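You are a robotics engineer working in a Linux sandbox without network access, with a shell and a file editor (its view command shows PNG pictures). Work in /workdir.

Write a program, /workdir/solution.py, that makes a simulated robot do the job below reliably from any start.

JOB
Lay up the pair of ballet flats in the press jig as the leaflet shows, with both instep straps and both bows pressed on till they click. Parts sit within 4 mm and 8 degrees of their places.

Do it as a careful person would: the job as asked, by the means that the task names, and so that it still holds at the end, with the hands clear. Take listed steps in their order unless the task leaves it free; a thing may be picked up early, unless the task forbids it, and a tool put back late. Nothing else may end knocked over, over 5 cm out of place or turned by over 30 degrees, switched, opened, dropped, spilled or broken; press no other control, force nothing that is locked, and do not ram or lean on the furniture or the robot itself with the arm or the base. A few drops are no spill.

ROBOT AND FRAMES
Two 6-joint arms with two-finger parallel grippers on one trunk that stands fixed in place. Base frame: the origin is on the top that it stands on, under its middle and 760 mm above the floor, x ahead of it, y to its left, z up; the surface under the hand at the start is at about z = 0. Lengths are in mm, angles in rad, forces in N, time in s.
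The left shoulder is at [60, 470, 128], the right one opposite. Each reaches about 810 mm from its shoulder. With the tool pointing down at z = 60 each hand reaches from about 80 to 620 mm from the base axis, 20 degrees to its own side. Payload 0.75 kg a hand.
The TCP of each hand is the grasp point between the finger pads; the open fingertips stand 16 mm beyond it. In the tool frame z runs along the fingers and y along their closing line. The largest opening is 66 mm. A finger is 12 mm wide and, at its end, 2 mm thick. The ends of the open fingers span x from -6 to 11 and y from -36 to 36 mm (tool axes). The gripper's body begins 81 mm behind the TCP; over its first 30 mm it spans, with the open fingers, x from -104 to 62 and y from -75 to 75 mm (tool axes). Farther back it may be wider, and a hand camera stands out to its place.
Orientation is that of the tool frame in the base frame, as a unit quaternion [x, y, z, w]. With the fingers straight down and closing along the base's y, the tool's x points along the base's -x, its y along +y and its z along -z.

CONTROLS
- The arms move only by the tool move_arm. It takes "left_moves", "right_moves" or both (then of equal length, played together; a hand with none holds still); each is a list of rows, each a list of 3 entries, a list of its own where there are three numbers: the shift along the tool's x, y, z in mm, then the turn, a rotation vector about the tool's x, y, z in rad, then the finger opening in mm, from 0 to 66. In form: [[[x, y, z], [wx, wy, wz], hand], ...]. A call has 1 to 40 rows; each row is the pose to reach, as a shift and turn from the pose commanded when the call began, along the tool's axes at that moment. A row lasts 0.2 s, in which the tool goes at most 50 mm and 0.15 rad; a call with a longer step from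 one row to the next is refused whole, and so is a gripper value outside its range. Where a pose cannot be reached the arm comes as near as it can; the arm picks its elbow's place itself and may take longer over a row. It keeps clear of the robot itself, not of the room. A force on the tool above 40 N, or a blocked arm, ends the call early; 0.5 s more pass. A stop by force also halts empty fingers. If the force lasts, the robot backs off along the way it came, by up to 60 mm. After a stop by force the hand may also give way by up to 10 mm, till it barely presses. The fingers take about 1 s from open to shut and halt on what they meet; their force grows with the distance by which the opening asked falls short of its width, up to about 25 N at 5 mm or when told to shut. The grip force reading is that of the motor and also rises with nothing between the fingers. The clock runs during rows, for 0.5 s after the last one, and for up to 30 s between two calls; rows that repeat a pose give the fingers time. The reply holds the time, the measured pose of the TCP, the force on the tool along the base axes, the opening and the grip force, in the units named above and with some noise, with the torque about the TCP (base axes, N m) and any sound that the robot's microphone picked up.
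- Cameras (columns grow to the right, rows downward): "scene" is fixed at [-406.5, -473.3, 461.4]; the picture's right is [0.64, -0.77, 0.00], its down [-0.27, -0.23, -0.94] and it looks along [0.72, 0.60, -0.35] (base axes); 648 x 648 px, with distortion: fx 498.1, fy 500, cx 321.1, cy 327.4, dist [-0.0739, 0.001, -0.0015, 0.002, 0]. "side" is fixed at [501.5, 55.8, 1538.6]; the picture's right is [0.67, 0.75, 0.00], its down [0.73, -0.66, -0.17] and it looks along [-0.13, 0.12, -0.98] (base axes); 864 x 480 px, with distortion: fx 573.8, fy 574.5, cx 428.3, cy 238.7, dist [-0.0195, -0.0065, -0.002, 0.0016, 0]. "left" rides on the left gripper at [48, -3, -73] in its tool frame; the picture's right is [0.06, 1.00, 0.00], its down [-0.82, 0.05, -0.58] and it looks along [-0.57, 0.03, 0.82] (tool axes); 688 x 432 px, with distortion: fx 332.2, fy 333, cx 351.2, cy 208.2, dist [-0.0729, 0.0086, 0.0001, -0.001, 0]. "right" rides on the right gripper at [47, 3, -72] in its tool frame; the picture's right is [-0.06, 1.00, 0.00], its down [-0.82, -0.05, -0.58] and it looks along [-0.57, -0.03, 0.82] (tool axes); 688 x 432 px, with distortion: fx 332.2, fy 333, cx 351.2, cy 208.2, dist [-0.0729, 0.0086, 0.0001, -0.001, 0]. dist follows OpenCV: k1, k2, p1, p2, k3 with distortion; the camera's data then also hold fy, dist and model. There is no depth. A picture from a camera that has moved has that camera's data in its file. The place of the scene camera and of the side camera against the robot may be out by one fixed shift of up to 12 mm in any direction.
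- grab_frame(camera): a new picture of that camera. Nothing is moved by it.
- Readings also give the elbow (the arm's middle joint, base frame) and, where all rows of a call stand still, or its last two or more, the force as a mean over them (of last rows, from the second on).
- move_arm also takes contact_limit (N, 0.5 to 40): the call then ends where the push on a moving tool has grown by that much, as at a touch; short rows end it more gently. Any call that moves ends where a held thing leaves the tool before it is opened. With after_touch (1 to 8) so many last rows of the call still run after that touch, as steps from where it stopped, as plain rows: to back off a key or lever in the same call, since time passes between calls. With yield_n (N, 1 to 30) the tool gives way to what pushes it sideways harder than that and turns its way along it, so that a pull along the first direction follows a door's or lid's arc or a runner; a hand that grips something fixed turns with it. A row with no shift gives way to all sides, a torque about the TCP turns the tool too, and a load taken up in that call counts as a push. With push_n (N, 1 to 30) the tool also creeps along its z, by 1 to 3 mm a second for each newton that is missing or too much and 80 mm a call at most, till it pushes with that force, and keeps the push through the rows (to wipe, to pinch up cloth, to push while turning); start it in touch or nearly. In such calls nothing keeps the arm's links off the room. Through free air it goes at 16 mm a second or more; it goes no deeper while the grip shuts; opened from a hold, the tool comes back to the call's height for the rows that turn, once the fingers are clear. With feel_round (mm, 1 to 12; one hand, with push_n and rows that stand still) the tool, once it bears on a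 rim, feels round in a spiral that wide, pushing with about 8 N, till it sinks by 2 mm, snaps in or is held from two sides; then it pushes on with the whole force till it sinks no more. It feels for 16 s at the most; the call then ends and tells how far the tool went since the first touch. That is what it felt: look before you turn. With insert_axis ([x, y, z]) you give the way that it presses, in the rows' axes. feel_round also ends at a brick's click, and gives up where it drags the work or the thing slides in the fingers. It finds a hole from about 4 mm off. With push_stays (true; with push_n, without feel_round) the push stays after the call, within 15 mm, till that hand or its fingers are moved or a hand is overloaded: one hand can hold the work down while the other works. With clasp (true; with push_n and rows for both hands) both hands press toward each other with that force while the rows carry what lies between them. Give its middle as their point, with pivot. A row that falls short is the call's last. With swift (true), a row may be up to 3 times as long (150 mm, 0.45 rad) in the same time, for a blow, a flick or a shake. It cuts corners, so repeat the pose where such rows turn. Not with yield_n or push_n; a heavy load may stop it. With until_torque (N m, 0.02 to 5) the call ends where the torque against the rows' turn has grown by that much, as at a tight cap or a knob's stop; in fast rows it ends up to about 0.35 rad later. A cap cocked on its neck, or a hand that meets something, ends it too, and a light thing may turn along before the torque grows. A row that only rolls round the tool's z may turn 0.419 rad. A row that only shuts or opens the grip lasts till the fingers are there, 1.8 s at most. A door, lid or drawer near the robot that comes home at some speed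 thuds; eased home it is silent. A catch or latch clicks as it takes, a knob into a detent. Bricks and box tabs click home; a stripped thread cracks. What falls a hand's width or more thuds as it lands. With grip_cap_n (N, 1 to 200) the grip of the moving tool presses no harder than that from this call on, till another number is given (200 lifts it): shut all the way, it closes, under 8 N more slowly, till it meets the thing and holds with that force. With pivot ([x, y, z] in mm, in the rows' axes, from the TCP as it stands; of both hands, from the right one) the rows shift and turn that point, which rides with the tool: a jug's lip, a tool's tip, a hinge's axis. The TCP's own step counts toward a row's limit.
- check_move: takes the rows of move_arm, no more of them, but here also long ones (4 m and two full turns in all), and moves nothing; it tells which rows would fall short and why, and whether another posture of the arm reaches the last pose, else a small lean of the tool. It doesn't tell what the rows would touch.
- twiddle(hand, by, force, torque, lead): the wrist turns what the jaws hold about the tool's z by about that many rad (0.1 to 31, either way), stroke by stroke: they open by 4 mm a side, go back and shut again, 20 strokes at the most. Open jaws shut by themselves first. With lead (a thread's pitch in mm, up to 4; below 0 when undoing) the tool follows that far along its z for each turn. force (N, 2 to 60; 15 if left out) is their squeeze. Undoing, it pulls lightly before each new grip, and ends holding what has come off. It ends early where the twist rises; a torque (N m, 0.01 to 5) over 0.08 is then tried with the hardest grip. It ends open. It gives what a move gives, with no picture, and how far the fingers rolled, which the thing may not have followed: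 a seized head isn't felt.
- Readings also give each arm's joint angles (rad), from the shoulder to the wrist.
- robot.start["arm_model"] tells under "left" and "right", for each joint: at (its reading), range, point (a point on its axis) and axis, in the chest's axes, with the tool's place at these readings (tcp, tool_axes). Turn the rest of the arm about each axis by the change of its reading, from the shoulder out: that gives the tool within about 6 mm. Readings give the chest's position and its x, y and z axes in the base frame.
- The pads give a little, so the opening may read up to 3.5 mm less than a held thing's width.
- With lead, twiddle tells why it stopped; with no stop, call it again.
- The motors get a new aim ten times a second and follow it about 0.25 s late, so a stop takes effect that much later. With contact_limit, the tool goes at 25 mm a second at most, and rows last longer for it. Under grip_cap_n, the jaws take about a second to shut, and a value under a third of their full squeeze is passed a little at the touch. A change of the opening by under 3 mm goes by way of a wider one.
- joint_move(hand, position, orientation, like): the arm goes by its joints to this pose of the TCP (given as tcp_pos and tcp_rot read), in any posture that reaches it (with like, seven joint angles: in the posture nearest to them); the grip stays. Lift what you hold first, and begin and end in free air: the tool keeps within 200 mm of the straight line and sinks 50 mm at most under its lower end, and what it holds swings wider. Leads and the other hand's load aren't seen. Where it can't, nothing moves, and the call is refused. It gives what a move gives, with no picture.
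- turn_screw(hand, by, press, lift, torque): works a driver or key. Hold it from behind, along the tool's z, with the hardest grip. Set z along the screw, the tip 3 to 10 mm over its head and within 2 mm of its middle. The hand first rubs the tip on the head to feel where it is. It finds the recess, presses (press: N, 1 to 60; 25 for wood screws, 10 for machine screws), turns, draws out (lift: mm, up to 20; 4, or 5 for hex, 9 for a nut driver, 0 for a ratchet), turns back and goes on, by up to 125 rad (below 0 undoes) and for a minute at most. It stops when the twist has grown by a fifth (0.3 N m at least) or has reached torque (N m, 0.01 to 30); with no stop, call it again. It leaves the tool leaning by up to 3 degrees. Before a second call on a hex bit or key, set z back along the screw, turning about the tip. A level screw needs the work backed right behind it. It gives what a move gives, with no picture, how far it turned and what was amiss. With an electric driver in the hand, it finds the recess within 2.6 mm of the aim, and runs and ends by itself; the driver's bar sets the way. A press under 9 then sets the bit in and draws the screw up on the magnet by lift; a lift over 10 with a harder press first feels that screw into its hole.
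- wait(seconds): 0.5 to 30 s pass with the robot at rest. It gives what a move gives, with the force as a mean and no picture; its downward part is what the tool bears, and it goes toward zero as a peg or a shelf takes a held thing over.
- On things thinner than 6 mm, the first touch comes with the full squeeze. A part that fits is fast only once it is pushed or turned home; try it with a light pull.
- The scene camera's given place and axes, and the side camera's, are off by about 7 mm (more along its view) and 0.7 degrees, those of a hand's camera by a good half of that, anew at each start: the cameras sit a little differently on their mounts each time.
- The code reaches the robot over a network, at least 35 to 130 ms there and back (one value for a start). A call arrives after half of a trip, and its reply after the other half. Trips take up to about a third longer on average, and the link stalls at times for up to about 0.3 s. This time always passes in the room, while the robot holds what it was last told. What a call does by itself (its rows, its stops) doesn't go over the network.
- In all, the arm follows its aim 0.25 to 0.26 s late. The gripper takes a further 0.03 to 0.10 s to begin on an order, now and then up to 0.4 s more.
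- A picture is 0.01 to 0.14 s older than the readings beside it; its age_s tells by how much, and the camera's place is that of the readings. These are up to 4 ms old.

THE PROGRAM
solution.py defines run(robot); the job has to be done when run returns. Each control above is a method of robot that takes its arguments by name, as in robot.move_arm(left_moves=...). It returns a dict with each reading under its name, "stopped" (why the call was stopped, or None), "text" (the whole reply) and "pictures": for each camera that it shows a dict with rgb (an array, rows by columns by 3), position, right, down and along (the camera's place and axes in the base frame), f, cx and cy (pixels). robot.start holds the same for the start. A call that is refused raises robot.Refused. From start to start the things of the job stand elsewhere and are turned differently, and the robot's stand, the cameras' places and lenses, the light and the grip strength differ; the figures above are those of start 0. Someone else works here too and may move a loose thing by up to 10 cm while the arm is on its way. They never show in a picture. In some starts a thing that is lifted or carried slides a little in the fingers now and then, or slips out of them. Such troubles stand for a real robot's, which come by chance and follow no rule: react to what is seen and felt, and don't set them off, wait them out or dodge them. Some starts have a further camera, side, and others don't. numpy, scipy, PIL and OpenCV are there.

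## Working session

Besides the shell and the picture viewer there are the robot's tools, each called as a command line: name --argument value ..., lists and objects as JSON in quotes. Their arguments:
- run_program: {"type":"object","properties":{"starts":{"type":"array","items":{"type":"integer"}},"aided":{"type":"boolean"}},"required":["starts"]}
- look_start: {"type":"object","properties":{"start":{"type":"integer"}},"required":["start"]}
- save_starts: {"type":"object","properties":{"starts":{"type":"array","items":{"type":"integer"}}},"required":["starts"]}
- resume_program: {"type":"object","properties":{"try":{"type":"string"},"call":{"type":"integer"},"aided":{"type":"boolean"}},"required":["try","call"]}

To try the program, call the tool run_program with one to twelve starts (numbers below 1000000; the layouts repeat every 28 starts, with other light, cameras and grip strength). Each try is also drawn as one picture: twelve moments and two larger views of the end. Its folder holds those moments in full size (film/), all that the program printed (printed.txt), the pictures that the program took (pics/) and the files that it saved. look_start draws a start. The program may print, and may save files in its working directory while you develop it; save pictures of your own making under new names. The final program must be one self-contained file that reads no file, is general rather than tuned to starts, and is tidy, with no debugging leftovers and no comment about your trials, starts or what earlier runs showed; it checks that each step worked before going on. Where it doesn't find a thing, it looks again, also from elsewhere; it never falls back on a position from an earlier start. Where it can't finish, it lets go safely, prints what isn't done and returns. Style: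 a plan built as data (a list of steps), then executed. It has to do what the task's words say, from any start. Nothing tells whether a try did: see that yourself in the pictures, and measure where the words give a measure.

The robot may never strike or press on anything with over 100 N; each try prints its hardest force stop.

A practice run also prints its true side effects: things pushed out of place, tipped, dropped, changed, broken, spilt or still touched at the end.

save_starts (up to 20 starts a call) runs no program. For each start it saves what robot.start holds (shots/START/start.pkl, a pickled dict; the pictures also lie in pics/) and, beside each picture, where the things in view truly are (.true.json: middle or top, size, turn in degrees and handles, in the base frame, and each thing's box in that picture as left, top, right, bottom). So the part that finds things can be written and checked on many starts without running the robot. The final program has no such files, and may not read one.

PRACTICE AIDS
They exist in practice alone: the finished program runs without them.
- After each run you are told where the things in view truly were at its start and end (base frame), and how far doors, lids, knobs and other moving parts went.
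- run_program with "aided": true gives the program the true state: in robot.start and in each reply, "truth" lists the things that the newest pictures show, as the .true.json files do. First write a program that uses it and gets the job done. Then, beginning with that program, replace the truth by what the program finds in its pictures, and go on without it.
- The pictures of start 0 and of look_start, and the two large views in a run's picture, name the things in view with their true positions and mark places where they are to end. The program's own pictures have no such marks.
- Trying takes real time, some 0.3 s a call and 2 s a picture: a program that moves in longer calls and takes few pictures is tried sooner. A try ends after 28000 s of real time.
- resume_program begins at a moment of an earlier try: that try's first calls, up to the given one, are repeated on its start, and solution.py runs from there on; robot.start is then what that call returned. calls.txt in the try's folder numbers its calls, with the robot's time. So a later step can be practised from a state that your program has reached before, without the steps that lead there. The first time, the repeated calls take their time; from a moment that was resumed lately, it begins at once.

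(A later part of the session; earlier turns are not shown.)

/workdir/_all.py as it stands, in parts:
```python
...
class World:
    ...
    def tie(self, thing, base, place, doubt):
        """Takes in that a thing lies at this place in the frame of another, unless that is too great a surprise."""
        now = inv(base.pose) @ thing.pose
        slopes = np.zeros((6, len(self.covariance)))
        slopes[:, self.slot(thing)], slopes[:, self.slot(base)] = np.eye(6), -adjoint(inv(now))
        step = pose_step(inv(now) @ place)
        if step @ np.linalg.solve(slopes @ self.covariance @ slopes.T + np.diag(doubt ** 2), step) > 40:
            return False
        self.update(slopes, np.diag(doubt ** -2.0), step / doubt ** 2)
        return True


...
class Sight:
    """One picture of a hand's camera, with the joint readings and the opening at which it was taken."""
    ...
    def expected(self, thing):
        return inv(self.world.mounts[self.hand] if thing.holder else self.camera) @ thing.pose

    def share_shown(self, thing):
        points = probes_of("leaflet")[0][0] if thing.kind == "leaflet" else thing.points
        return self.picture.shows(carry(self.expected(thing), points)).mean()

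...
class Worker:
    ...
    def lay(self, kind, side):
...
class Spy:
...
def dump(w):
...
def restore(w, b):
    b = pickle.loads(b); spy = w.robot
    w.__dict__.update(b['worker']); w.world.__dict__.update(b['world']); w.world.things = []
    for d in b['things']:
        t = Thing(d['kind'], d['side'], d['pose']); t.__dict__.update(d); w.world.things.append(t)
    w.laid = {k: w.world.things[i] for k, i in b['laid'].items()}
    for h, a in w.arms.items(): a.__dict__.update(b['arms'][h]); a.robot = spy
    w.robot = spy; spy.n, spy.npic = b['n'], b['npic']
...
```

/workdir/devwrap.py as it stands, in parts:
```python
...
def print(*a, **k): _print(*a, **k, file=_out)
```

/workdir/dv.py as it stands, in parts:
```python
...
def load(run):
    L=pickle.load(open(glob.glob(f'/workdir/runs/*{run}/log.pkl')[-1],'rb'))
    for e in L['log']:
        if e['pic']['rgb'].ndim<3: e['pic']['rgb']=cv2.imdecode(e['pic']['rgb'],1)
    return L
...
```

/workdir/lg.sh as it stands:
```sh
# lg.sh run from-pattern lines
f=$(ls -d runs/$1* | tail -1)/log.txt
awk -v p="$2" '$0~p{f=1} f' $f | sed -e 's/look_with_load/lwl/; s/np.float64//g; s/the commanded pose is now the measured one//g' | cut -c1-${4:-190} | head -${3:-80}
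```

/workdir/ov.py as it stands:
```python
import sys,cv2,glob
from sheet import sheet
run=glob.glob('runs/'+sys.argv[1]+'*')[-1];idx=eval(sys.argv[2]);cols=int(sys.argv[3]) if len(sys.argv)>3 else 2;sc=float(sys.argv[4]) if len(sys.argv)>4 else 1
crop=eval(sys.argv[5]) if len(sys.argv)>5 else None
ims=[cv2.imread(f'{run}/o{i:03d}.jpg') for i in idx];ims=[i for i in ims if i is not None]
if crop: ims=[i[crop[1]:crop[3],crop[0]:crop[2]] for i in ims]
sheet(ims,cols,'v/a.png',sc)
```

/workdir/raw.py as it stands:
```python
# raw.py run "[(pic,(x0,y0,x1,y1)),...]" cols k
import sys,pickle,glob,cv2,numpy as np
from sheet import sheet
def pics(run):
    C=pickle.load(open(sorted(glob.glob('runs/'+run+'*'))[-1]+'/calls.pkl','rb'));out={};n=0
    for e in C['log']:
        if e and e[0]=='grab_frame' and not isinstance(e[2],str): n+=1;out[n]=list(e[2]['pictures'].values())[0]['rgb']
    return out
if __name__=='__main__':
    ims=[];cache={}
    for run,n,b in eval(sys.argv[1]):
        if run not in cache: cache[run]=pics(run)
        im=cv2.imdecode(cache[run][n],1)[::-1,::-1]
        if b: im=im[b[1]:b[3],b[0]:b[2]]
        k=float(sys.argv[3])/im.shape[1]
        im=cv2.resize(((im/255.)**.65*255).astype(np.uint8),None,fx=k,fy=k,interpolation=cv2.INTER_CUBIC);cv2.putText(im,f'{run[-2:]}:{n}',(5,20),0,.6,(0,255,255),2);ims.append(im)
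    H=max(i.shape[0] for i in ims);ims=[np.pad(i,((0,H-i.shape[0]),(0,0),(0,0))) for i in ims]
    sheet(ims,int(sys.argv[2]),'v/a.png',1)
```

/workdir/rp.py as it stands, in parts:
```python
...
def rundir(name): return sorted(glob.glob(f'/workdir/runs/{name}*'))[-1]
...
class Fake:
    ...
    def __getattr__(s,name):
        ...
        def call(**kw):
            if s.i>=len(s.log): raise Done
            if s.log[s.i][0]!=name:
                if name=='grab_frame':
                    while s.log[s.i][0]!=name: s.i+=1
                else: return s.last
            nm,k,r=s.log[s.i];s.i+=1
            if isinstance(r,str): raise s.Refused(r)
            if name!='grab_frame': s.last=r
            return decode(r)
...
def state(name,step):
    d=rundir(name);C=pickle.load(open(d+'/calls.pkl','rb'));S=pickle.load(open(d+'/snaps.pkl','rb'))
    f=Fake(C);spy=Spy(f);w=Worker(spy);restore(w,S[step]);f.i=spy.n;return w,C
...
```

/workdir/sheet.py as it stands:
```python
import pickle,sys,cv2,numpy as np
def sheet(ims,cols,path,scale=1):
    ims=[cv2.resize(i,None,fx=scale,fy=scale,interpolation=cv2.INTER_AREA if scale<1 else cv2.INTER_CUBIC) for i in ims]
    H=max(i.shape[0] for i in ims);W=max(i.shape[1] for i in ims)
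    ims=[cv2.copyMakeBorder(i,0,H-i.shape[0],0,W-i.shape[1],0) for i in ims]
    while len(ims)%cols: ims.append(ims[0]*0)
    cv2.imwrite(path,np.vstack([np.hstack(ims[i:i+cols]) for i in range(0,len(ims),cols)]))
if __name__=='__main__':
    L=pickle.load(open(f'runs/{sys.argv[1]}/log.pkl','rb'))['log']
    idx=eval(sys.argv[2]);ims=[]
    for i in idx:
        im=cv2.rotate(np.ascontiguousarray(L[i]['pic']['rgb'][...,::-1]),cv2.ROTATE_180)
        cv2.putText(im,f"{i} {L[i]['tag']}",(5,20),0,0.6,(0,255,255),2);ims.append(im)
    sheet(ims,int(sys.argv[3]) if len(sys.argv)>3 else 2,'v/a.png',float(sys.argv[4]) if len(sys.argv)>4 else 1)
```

View /workdir/v/a.png

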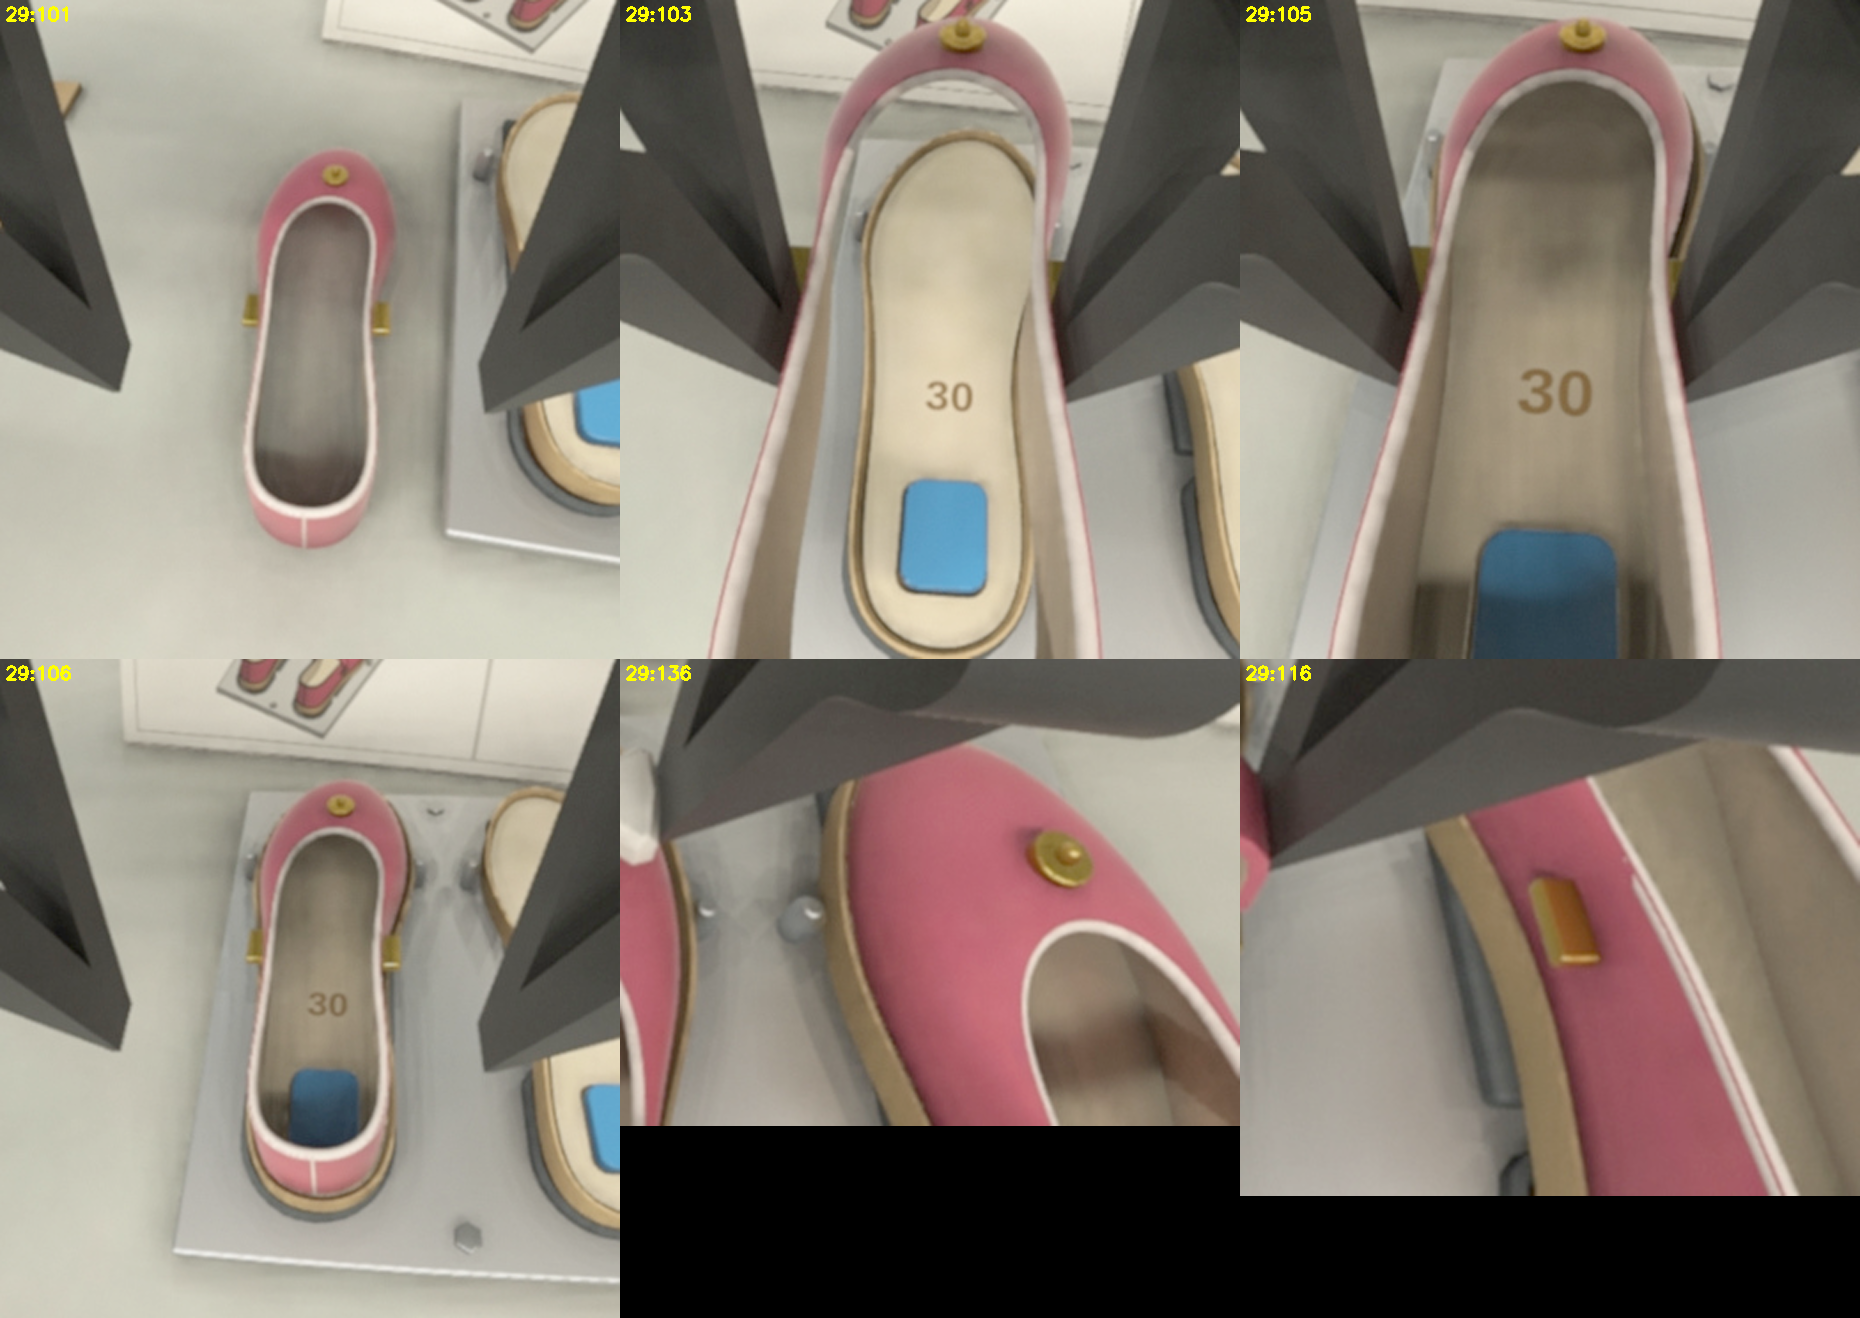

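```bash
cd /workdir; ./lg.sh 013_start32 "STEP strap 1" 22 170; ./lg.sh 013_start32 "STEP bow 1" 45 170 | grep -v approach
```

```text
STEP strap 1 call 624 real 686 cpu 35
   pic113 c627 inspect<pick tray:0.81/210/4/4 strap:0.92/160/3/3
     c630 approach off [-0.1  0.3  0.6] yaw -2.1 lag [0 7 1 1 2 0]
   pic114 c631 pick<lay tray:0.75/190/3/3 strap:0.90/168/0/0
     c634 approach off [ 0.3 -0.6  0. ] yaw 0.3 lag [ 1  6  3  2 -1  1]
     c635 open 67 -> 66.0 moved [-0.1 -0.1 -0.1] F3
     c636 l lower    tip [543.8 453.2   6.1] off [0.5 0.1 1.2] lag [ 2  5  0 -1  2  4] F3 w66.0
     c638 l lower    tip [543.7 453.2   5.2] off [0.3 0.1 1.3] lag [ 2  3  3 -2 -1  4] F3 w66.0
     c639 open 0 -> 54.0 moved [-1.1  0.1 -1.8] F4
   pic115 c643 lwl<put upper:0.72/165/2/2 sole:0.45/56/2/2 insole:0.70/25/1/1 jig:0.88/83/3/3 upper:0.81/190/2/2 strap*:0.68/147/2/26
     c646 approach off [ 0.   0.2 -0.1] yaw 3.0 lag [-1  8  0  4  4  2]
strap: the strap does not show in the fingers
   pic116 c647 lwl<put upper:0.75/199/1/1 sole:0.73/33/6/6 insole:0.00/0/0/0 strap*:0.52/145/0/0
     c648 open 64 -> 63.9 moved [ 1.   1.  -0.7] F1
     c650 open 66 -> 63.9 moved [ 0.1 -0.1  0.7] F-5
   pic117 c652 inspect<pick upper:0.70/188/1/1 sole:0.63/51/1/1 insole:0.65/31/0/0 jig:0.83/91/7/7 upper:0.78/165/1/1 strap:0.43/166/2/405
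   pic118 c654 find<lose sole:0.58/80/2/2 jig:0.90/102/7/7 upper:0.61/241/1/1 insole:0.00/0/0/0 upper:0.82/160/0/0
   pic119 c656 find<lose jig:0.94/121/2/2 upper:0.58/173/0/0 sole:0.43/61/2/2 insole:0.00/0/0/0 sole:0.84/75/3/3
   pic120 c658 find<lose sole:0.70/82/5/5 upper:0.66/146/3/3 insole:0.00/0/0/0 jig:0.54/112/4/4 sole:0.89/52/2/2
   pic121 c660 find<lose jig:0.89/129/1/1 sole:0.79/99/3/3 upper:0.79/220/2/2 insole:0.00/0/0/0 sole:0.57/54/2/2
   pic122 c662 find<lose upper:0.65/284/2/2 jig:0.84/112/2/2 sole:0.69/76/3/3 insole:0.42/29/0/0 sole:0.60/52/6/6
   REFUSED 663 joint_move it found no way there; nothing moved
STEP bow 1 call 963 real 1044 cpu 59
   pic250 c966 inspect<pick tray:0.72/137/2/2 jig:0.94/27/0/0 sole:0.95/29/3/3 insole:0.00/0/0/0 upper:0.70/83/7/7 bow:0.61/136/2/2
   pic251 c970 pick<lay tray:0.76/143/1/1 jig:0.92/26/1/1 insole:0.00/0/0/0 sole:0.90/30/1/1 strap:0.37/83/4/4 bow:0.58/153/1/1
     c974 open 48 -> 47.6 moved [-0.8 -0.   0.2] F0
     c975 l lower    tip [537.6 377.9   7.7] off [0.6 0.1 4.5] lag [ 1  6 -3 -1  7  3] F3 w47.6
     c977 l lower    tip [538.5 377.8   3.6] off [1.5 0.  4. ] lag [ 1 10 -8  0  8  5] F4 w47.6
     c978 open 0 -> 36.3 moved [-1.  -0.2 -2.4] F4
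   pic252 c982 lwl<put upper:0.73/109/4/4 sole:0.64/35/1/1 insole:0.00/0/0/0 upper:0.74/148/4/4 sole:0.70/39/2/2 bow*:0.65/128/2/23
   pic253 c986 lwl<put insole:0.00/0/0/0 upper:0.71/99/2/2 sole:0.83/34/1/1 sole:0.59/38/1/1 insole:0.00/0/0/0 bow*:0.63/129/1/1
     c999 l lower    tip [371.7  54.2  63.2] off [ 0.4 -0.4  4.1] lag [ 1  1 -2  2  4 -8] F12 w36.4
   pic254 c1000 put<lay insole:0.00/0/0/0 upper:0.69/113/2/2 sole:0.73/38/1/1 insole:0.00/0/0/0 sole:0.67/40/3/3 bow*:0.54/110/34/34
   pic255 c1005 lwl<put upper:0.72/106/1/1 sole:0.91/38/0/0 insole:0.00/0/0/0 insole:0.00/0/0/0 sole:0.62/41/2/2 bow*:0.67/129/3/58
     c1018 l lower    tip [371.4  54.1  63.6] off [ 1.  -0.4  5.8] lag [ 0  5 -3  3  7 -5] F4 w36.4
   pic256 c1019 put<lay upper:0.73/109/0/0 insole:0.00/0/0/0 sole:0.72/30/1/1 sole:0.64/42/2/2 insole:0.00/0/0/0 bow*:0.69/124/0/0
     c1020 l lower    tip [371.8  53.6  63.5] off [ 1.5 -0.7  8.7] lag [ 1  3 -9  0 12 -5] F8 w36.4
     c1021 l lower    tip [372.5  52.6  63.1] off [ 2.1 -1.6 11.4] lag [  2  -1 -11  -3  11  -8] F12 w36.4
     c1022 l lower    tip [373.9  52.5  59.9] off [ 3.5 -1.8 11.2] lag [ -1   1 -14  -2  10  -7] F11 w36.4
     c1023 l lower    tip [374.3  52.1  59.7] off [ 3.8 -2.1 13.9] lag [  0  -3 -16  -4  12  -9] F16 w36.4
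     c1024 l lower    tip [374.8  51.6  59.4] off [ 4.3 -2.5 16.6] lag [  0  -7 -17  -5  12  -9] F16 w36.4
     c1025 l lower    tip [375.8  51.   58.5] off [ 5.2 -3.  18.8] lag [ -1 -10 -18  -6  11 -10] F18 w36.4
     c1026 l lower    tip [373.5  57.5  59.8] off [ 3.1  3.  -0.9] lag [-3 12  9 -8 -3  6] F-0 w36.4
click False
     c1027 open 46 -> 46.6 moved [-1.8 -0.9 -0.2] F-0
     c1029 open 66 -> 66.1 moved [-0.5  0.1  1. ] F-2
laid bow 1 False ((4.477378847056041), (0.16583652201731777)) [-3.25 -3.05 -0.03 -0.01  0.01  0.  ]
   pic257 c1031 inspect<lay sole:0.10/44/0/0 upper:0.19/115/0/0 insole:0.00/0/0/0 upper:0.64/115/1/1 sole:0.72/37/1/1 bow:0.13/131/10/95
   TRUE bow [476.0, -19.0, 5.0] yaw -4.0 tilt 180 [0.0, 10.0] est [371.   57.2  58.6] 179.8 1.8
STEP bow -1 call 1031 real 1117 cpu 62
   pic258 c1034 inspect<pick bow:0.70/105/1/3
   pic259 c1038 pick<lay bow:0.60/138/2/2
     c1039 open 48 -> 47.8 moved [-0.4 -0.7 -1.1] F3
     c1040 r lower    tip [ 540.6 -403.3    2. ] off [ 0.  -0.7  0.1] lag [-3  6 -1  5  6 -6] F3 w47.8
```

```bash
cd /workdir; python3 ov.py 013_start32 "[251,253,254,255,256,257]" 3 1.5 "(150,130,540,432)"
```

```text
(no output)
```

View /workdir/v/a.png

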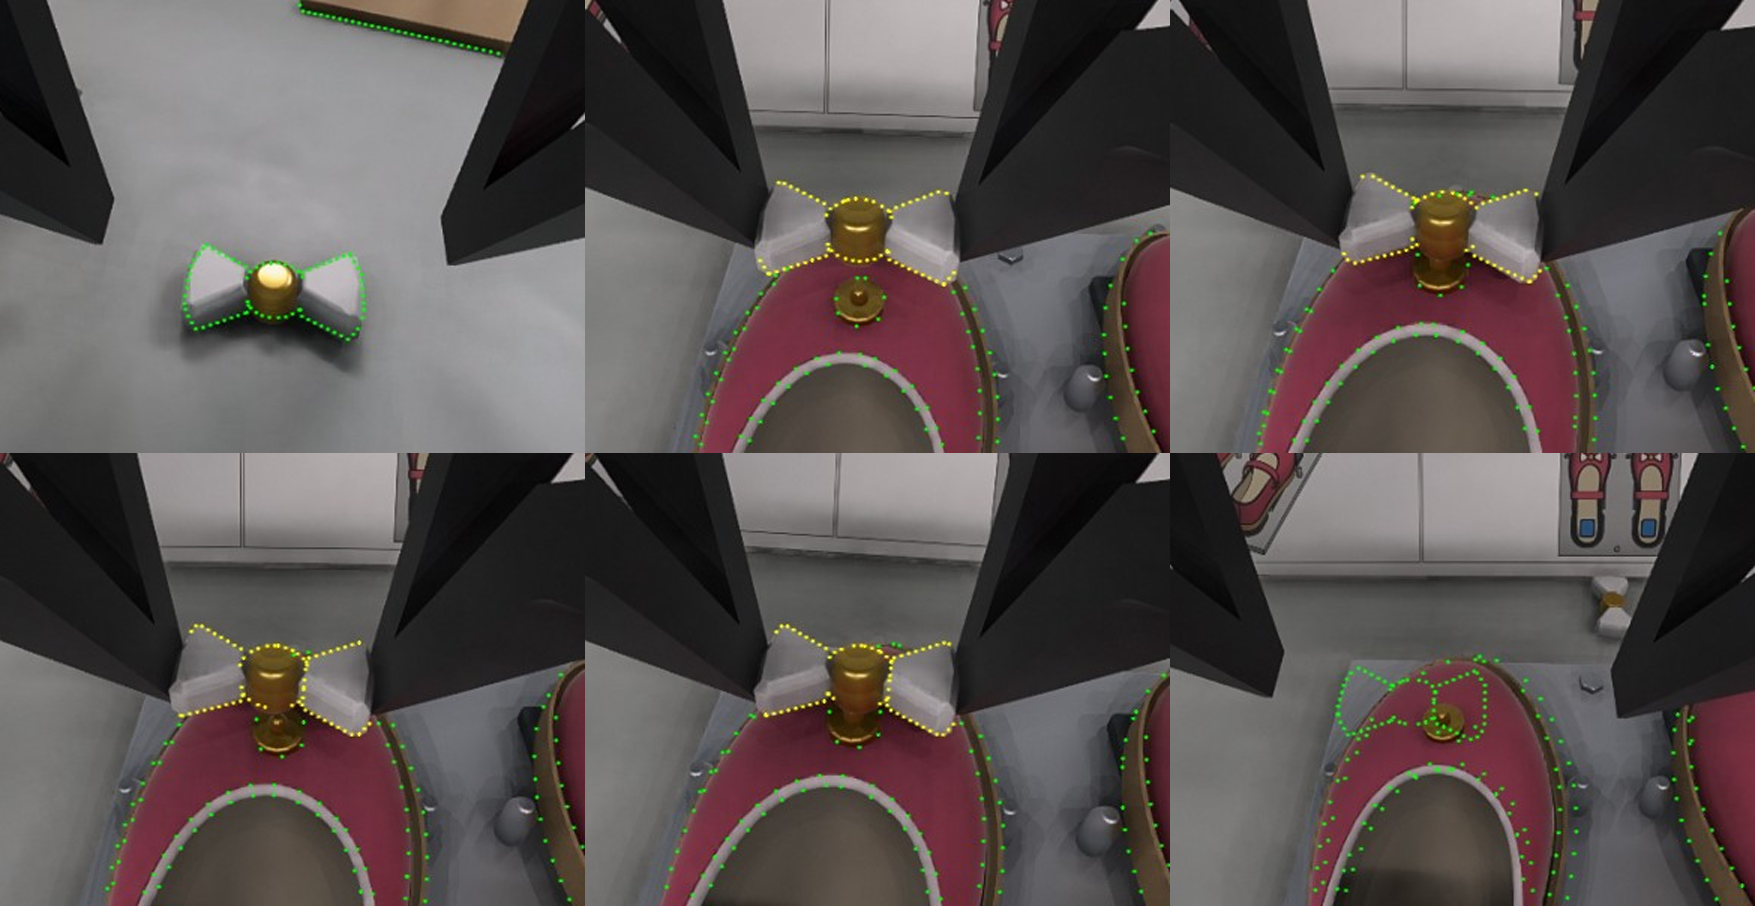

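```bash
cd /workdir; python3 raw.py "[('013_start32',251,(260,270,410,385)),('013_start32',253,(250,225,410,350)),('013_start32',255,(240,225,410,350)),('013_start29',134,(260,240,410,355)),('013_start29',135,(260,200,420,320)),('013_start29',141,(260,200,420,320)),('013_start29',142,(260,200,420,320)),('013_start29',148,(270,220,420,340)),('013_start32',257,(440,180,540,280))]" 3 600
```

```text
(no output)
```

View /workdir/v/a.png

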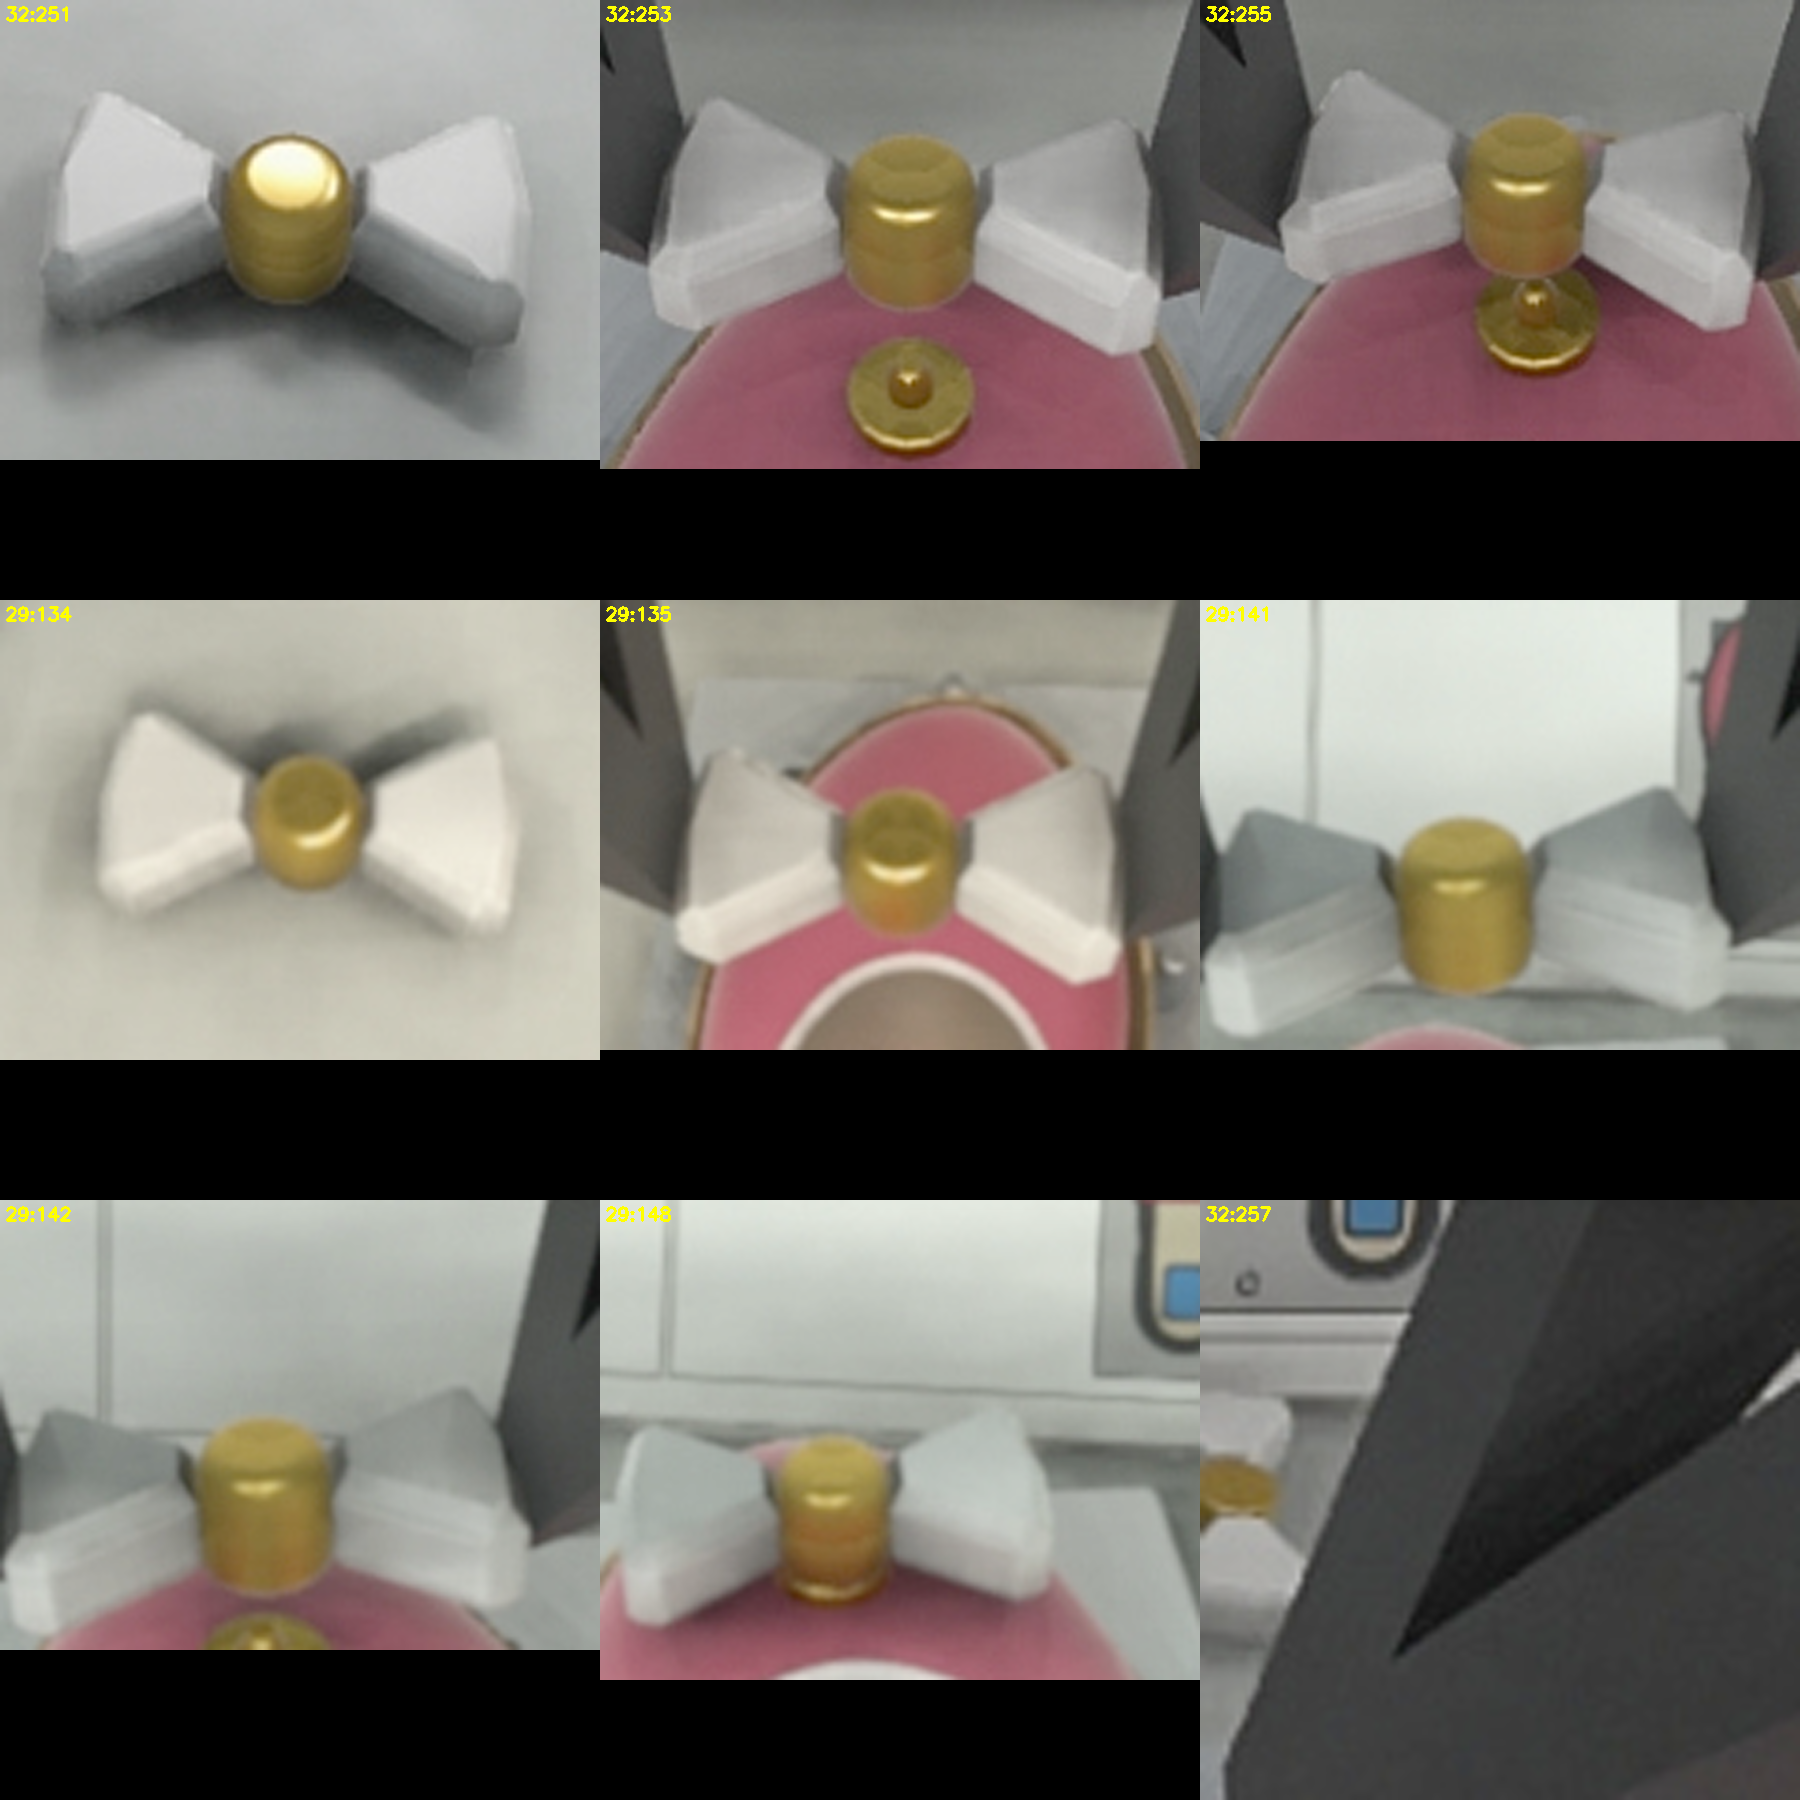

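```bash
cd /workdir; python3 raw.py "[('013_start29',38,(180,60,500,432)),('013_start29',50,(230,170,450,426)),('013_start29',52,(230,170,450,426)),('013_start29',64,(210,120,470,422)),('013_start29',66,(210,130,470,432)),('013_start29',92,(210,130,470,432)),('013_start29',27,(210,130,470,432)),('013_start29',39,(420,130,688,432))]" 4 480
```

```text
(no output)
```

View /workdir/v/a.png

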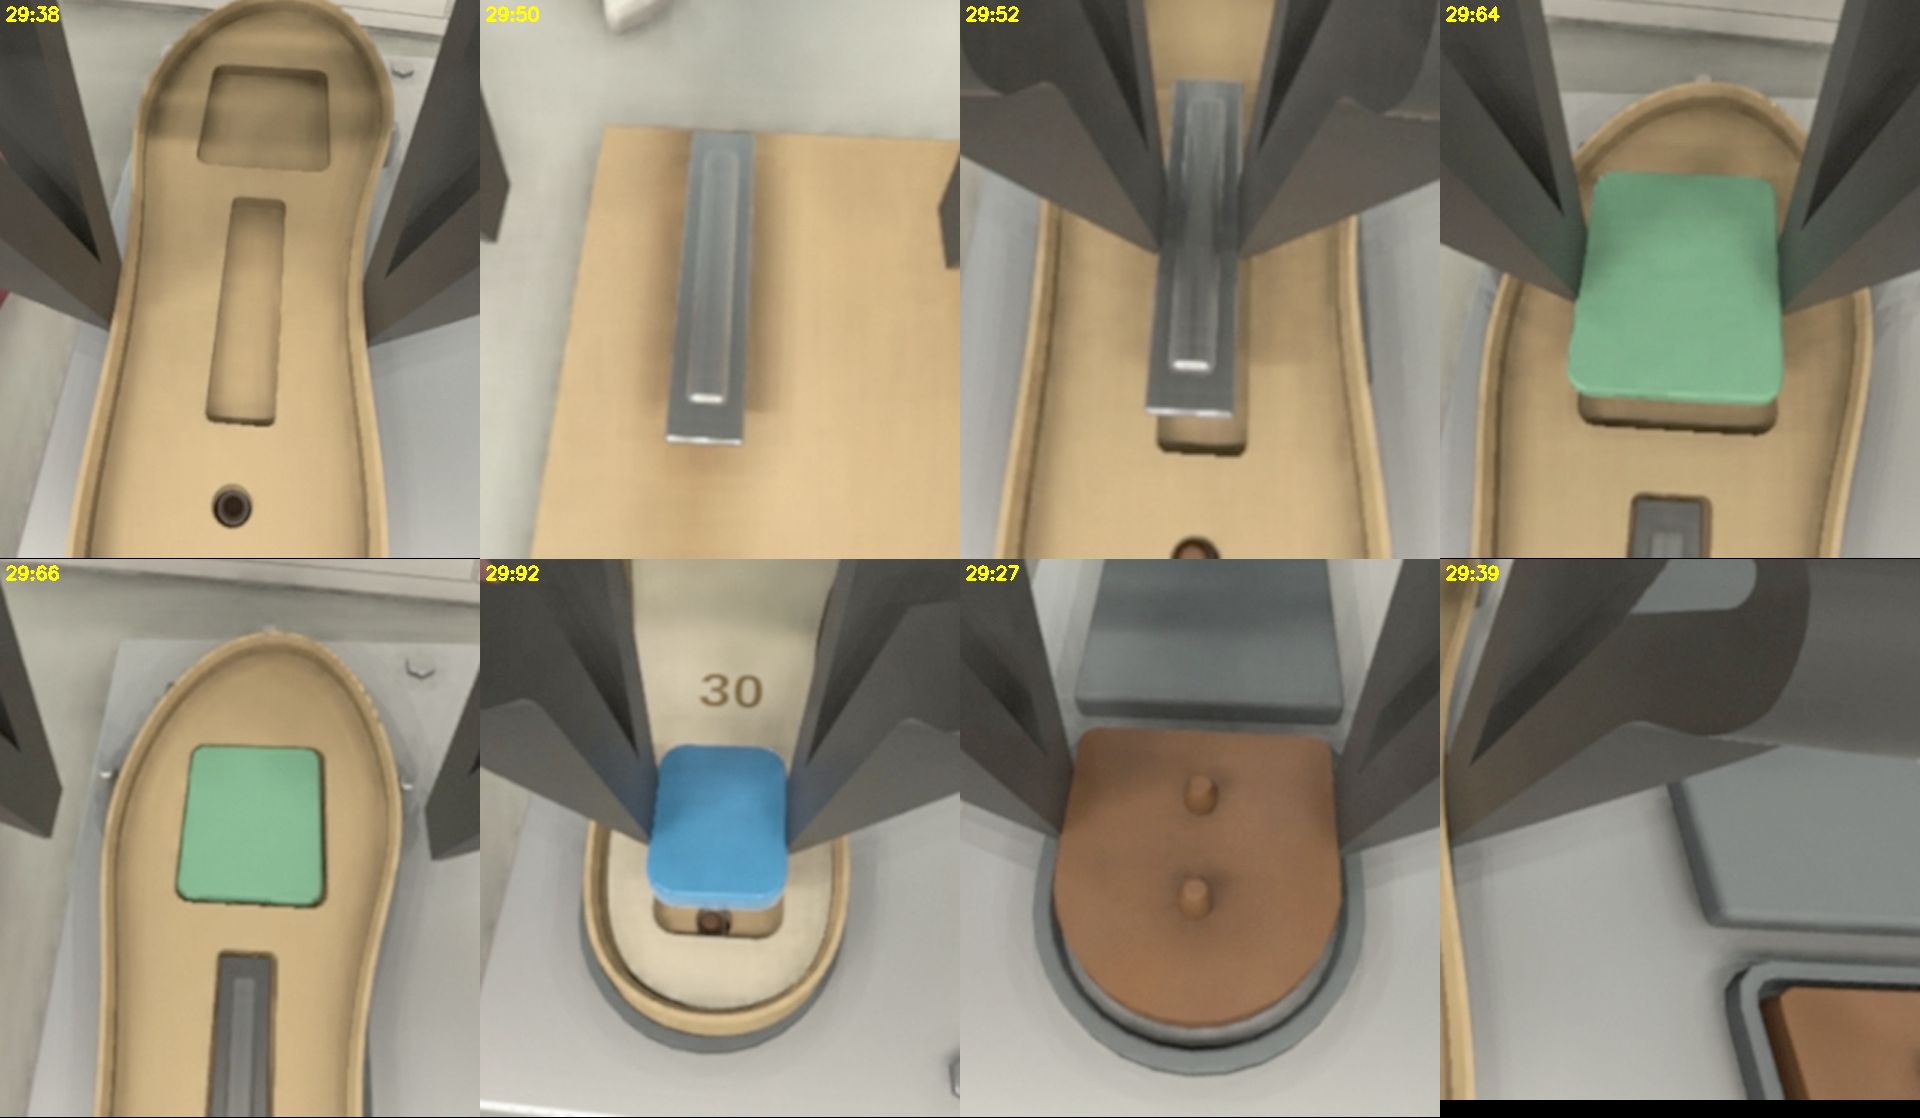

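```bash
cd /workdir; cp -r src old/src3; cat > collect.py <<'E'
# collect.py runs... : replays dev runs and stores each picture with the poses of the things in it
from rp import *
def record(S,run,n,data):
    items=[]
    for t in S.things:
        if S.share_shown(t)>0.02:
            f=S.fits.get(t);items.append(dict(kind=t.kind,side=t.side,T=S.expected(t),q=f.quality if f else 0,n=f.count if f else 0,held=bool(t.holder),sur=getattr(f,'surprise',99),covered=t.covered))
    return dict(run=run,n=n,data=data,cast=None,mount=S.world.mounts[S.hand],opening=S.opening,items=items,camera=S.camera)
_i=Sight.__init__
def init(s,world,hand,q,picture,opening,dice): _i(s,world,hand,q,picture,opening,dice);s.opening=opening
Sight.__init__=init
for run in sys.argv[1:]:
    out={};d=rundir(run);snaps=pickle.load(open(d+'/snaps.pkl','rb'));C=pickle.load(open(d+'/calls.pkl','rb'))
    raw=[list(e[2]['pictures'].values())[0] for e in C['log'] if e and e[0]=='grab_frame']
    steps=list(snaps)
    for step,nxt in zip(steps,steps[1:]+[None]):
        f=Fake(C);spy=Spy(f);w=Worker(spy);restore(w,snaps[step]);f.i=spy.n
        if nxt: f.log=f.log[:pickle.loads(snaps[nxt])['n']]
        def flush(s=spy,w=w):
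            if s.sight is not None:
                S,n,tag=s.sight;s.sight=None;out[n]=record(S,run,n,raw[n-1]);out[n]['cast']=w.casts[S.hand];out[n]['tag']=tag
        spy.flush=flush
        _l=Worker.settle_in_map
        try:
            import io,contextlib as cl
            with cl.redirect_stdout(io.StringIO()): w.lay(*step)
        except (Mishap,Done,IndexError) as e: print(run,step,repr(e))
        flush()
    pickle.dump(list(out.values()),open(f'ba/{run}.pkl','wb'));print(run,len(out))
E
mkdir -p ba; (python3 collect.py 013_start29 013_start31 & python3 collect.py 013_start30 013_start32; wait) 2>&1 | tail -20
```

```text
013_start29 ('upper', 1) Mishap('the upper does not show in the fingers')
013_start29 ('upper', -1) Mishap('the upper does not show in the fingers')
013_start29 ('strap', 1) Mishap('the strap does not show in the fingers')
013_start29 ('strap', -1) Mishap('the strap does not show in the fingers')
013_start29 ('bow', -1) Mishap('the bow does not come to its place')
013_start29 114
013_start31 ('heel', 1) Mishap('the heel was not where it had been')
013_start31 ('heel', -1) Mishap('the fingers closed to 0 mm on the heel')
013_start31 ('sole', -1) Mishap('the fingers closed to 0 mm on the sole')
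013_start31 13
013_start30 92
013_start32 ('shank', 1) Mishap('the fingers closed to 66 mm on the shank')
013_start32 ('gel', -1) Mishap('the fingers closed to 66 mm on the gel')
013_start32 ('upper', -1) Mishap('the upper does not show in the fingers')
013_start32 ('strap', 1) Mishap('the strap does not show in the fingers')
013_start32 ('strap', -1) Mishap('the strap does not show in the fingers')
013_start32 108
```

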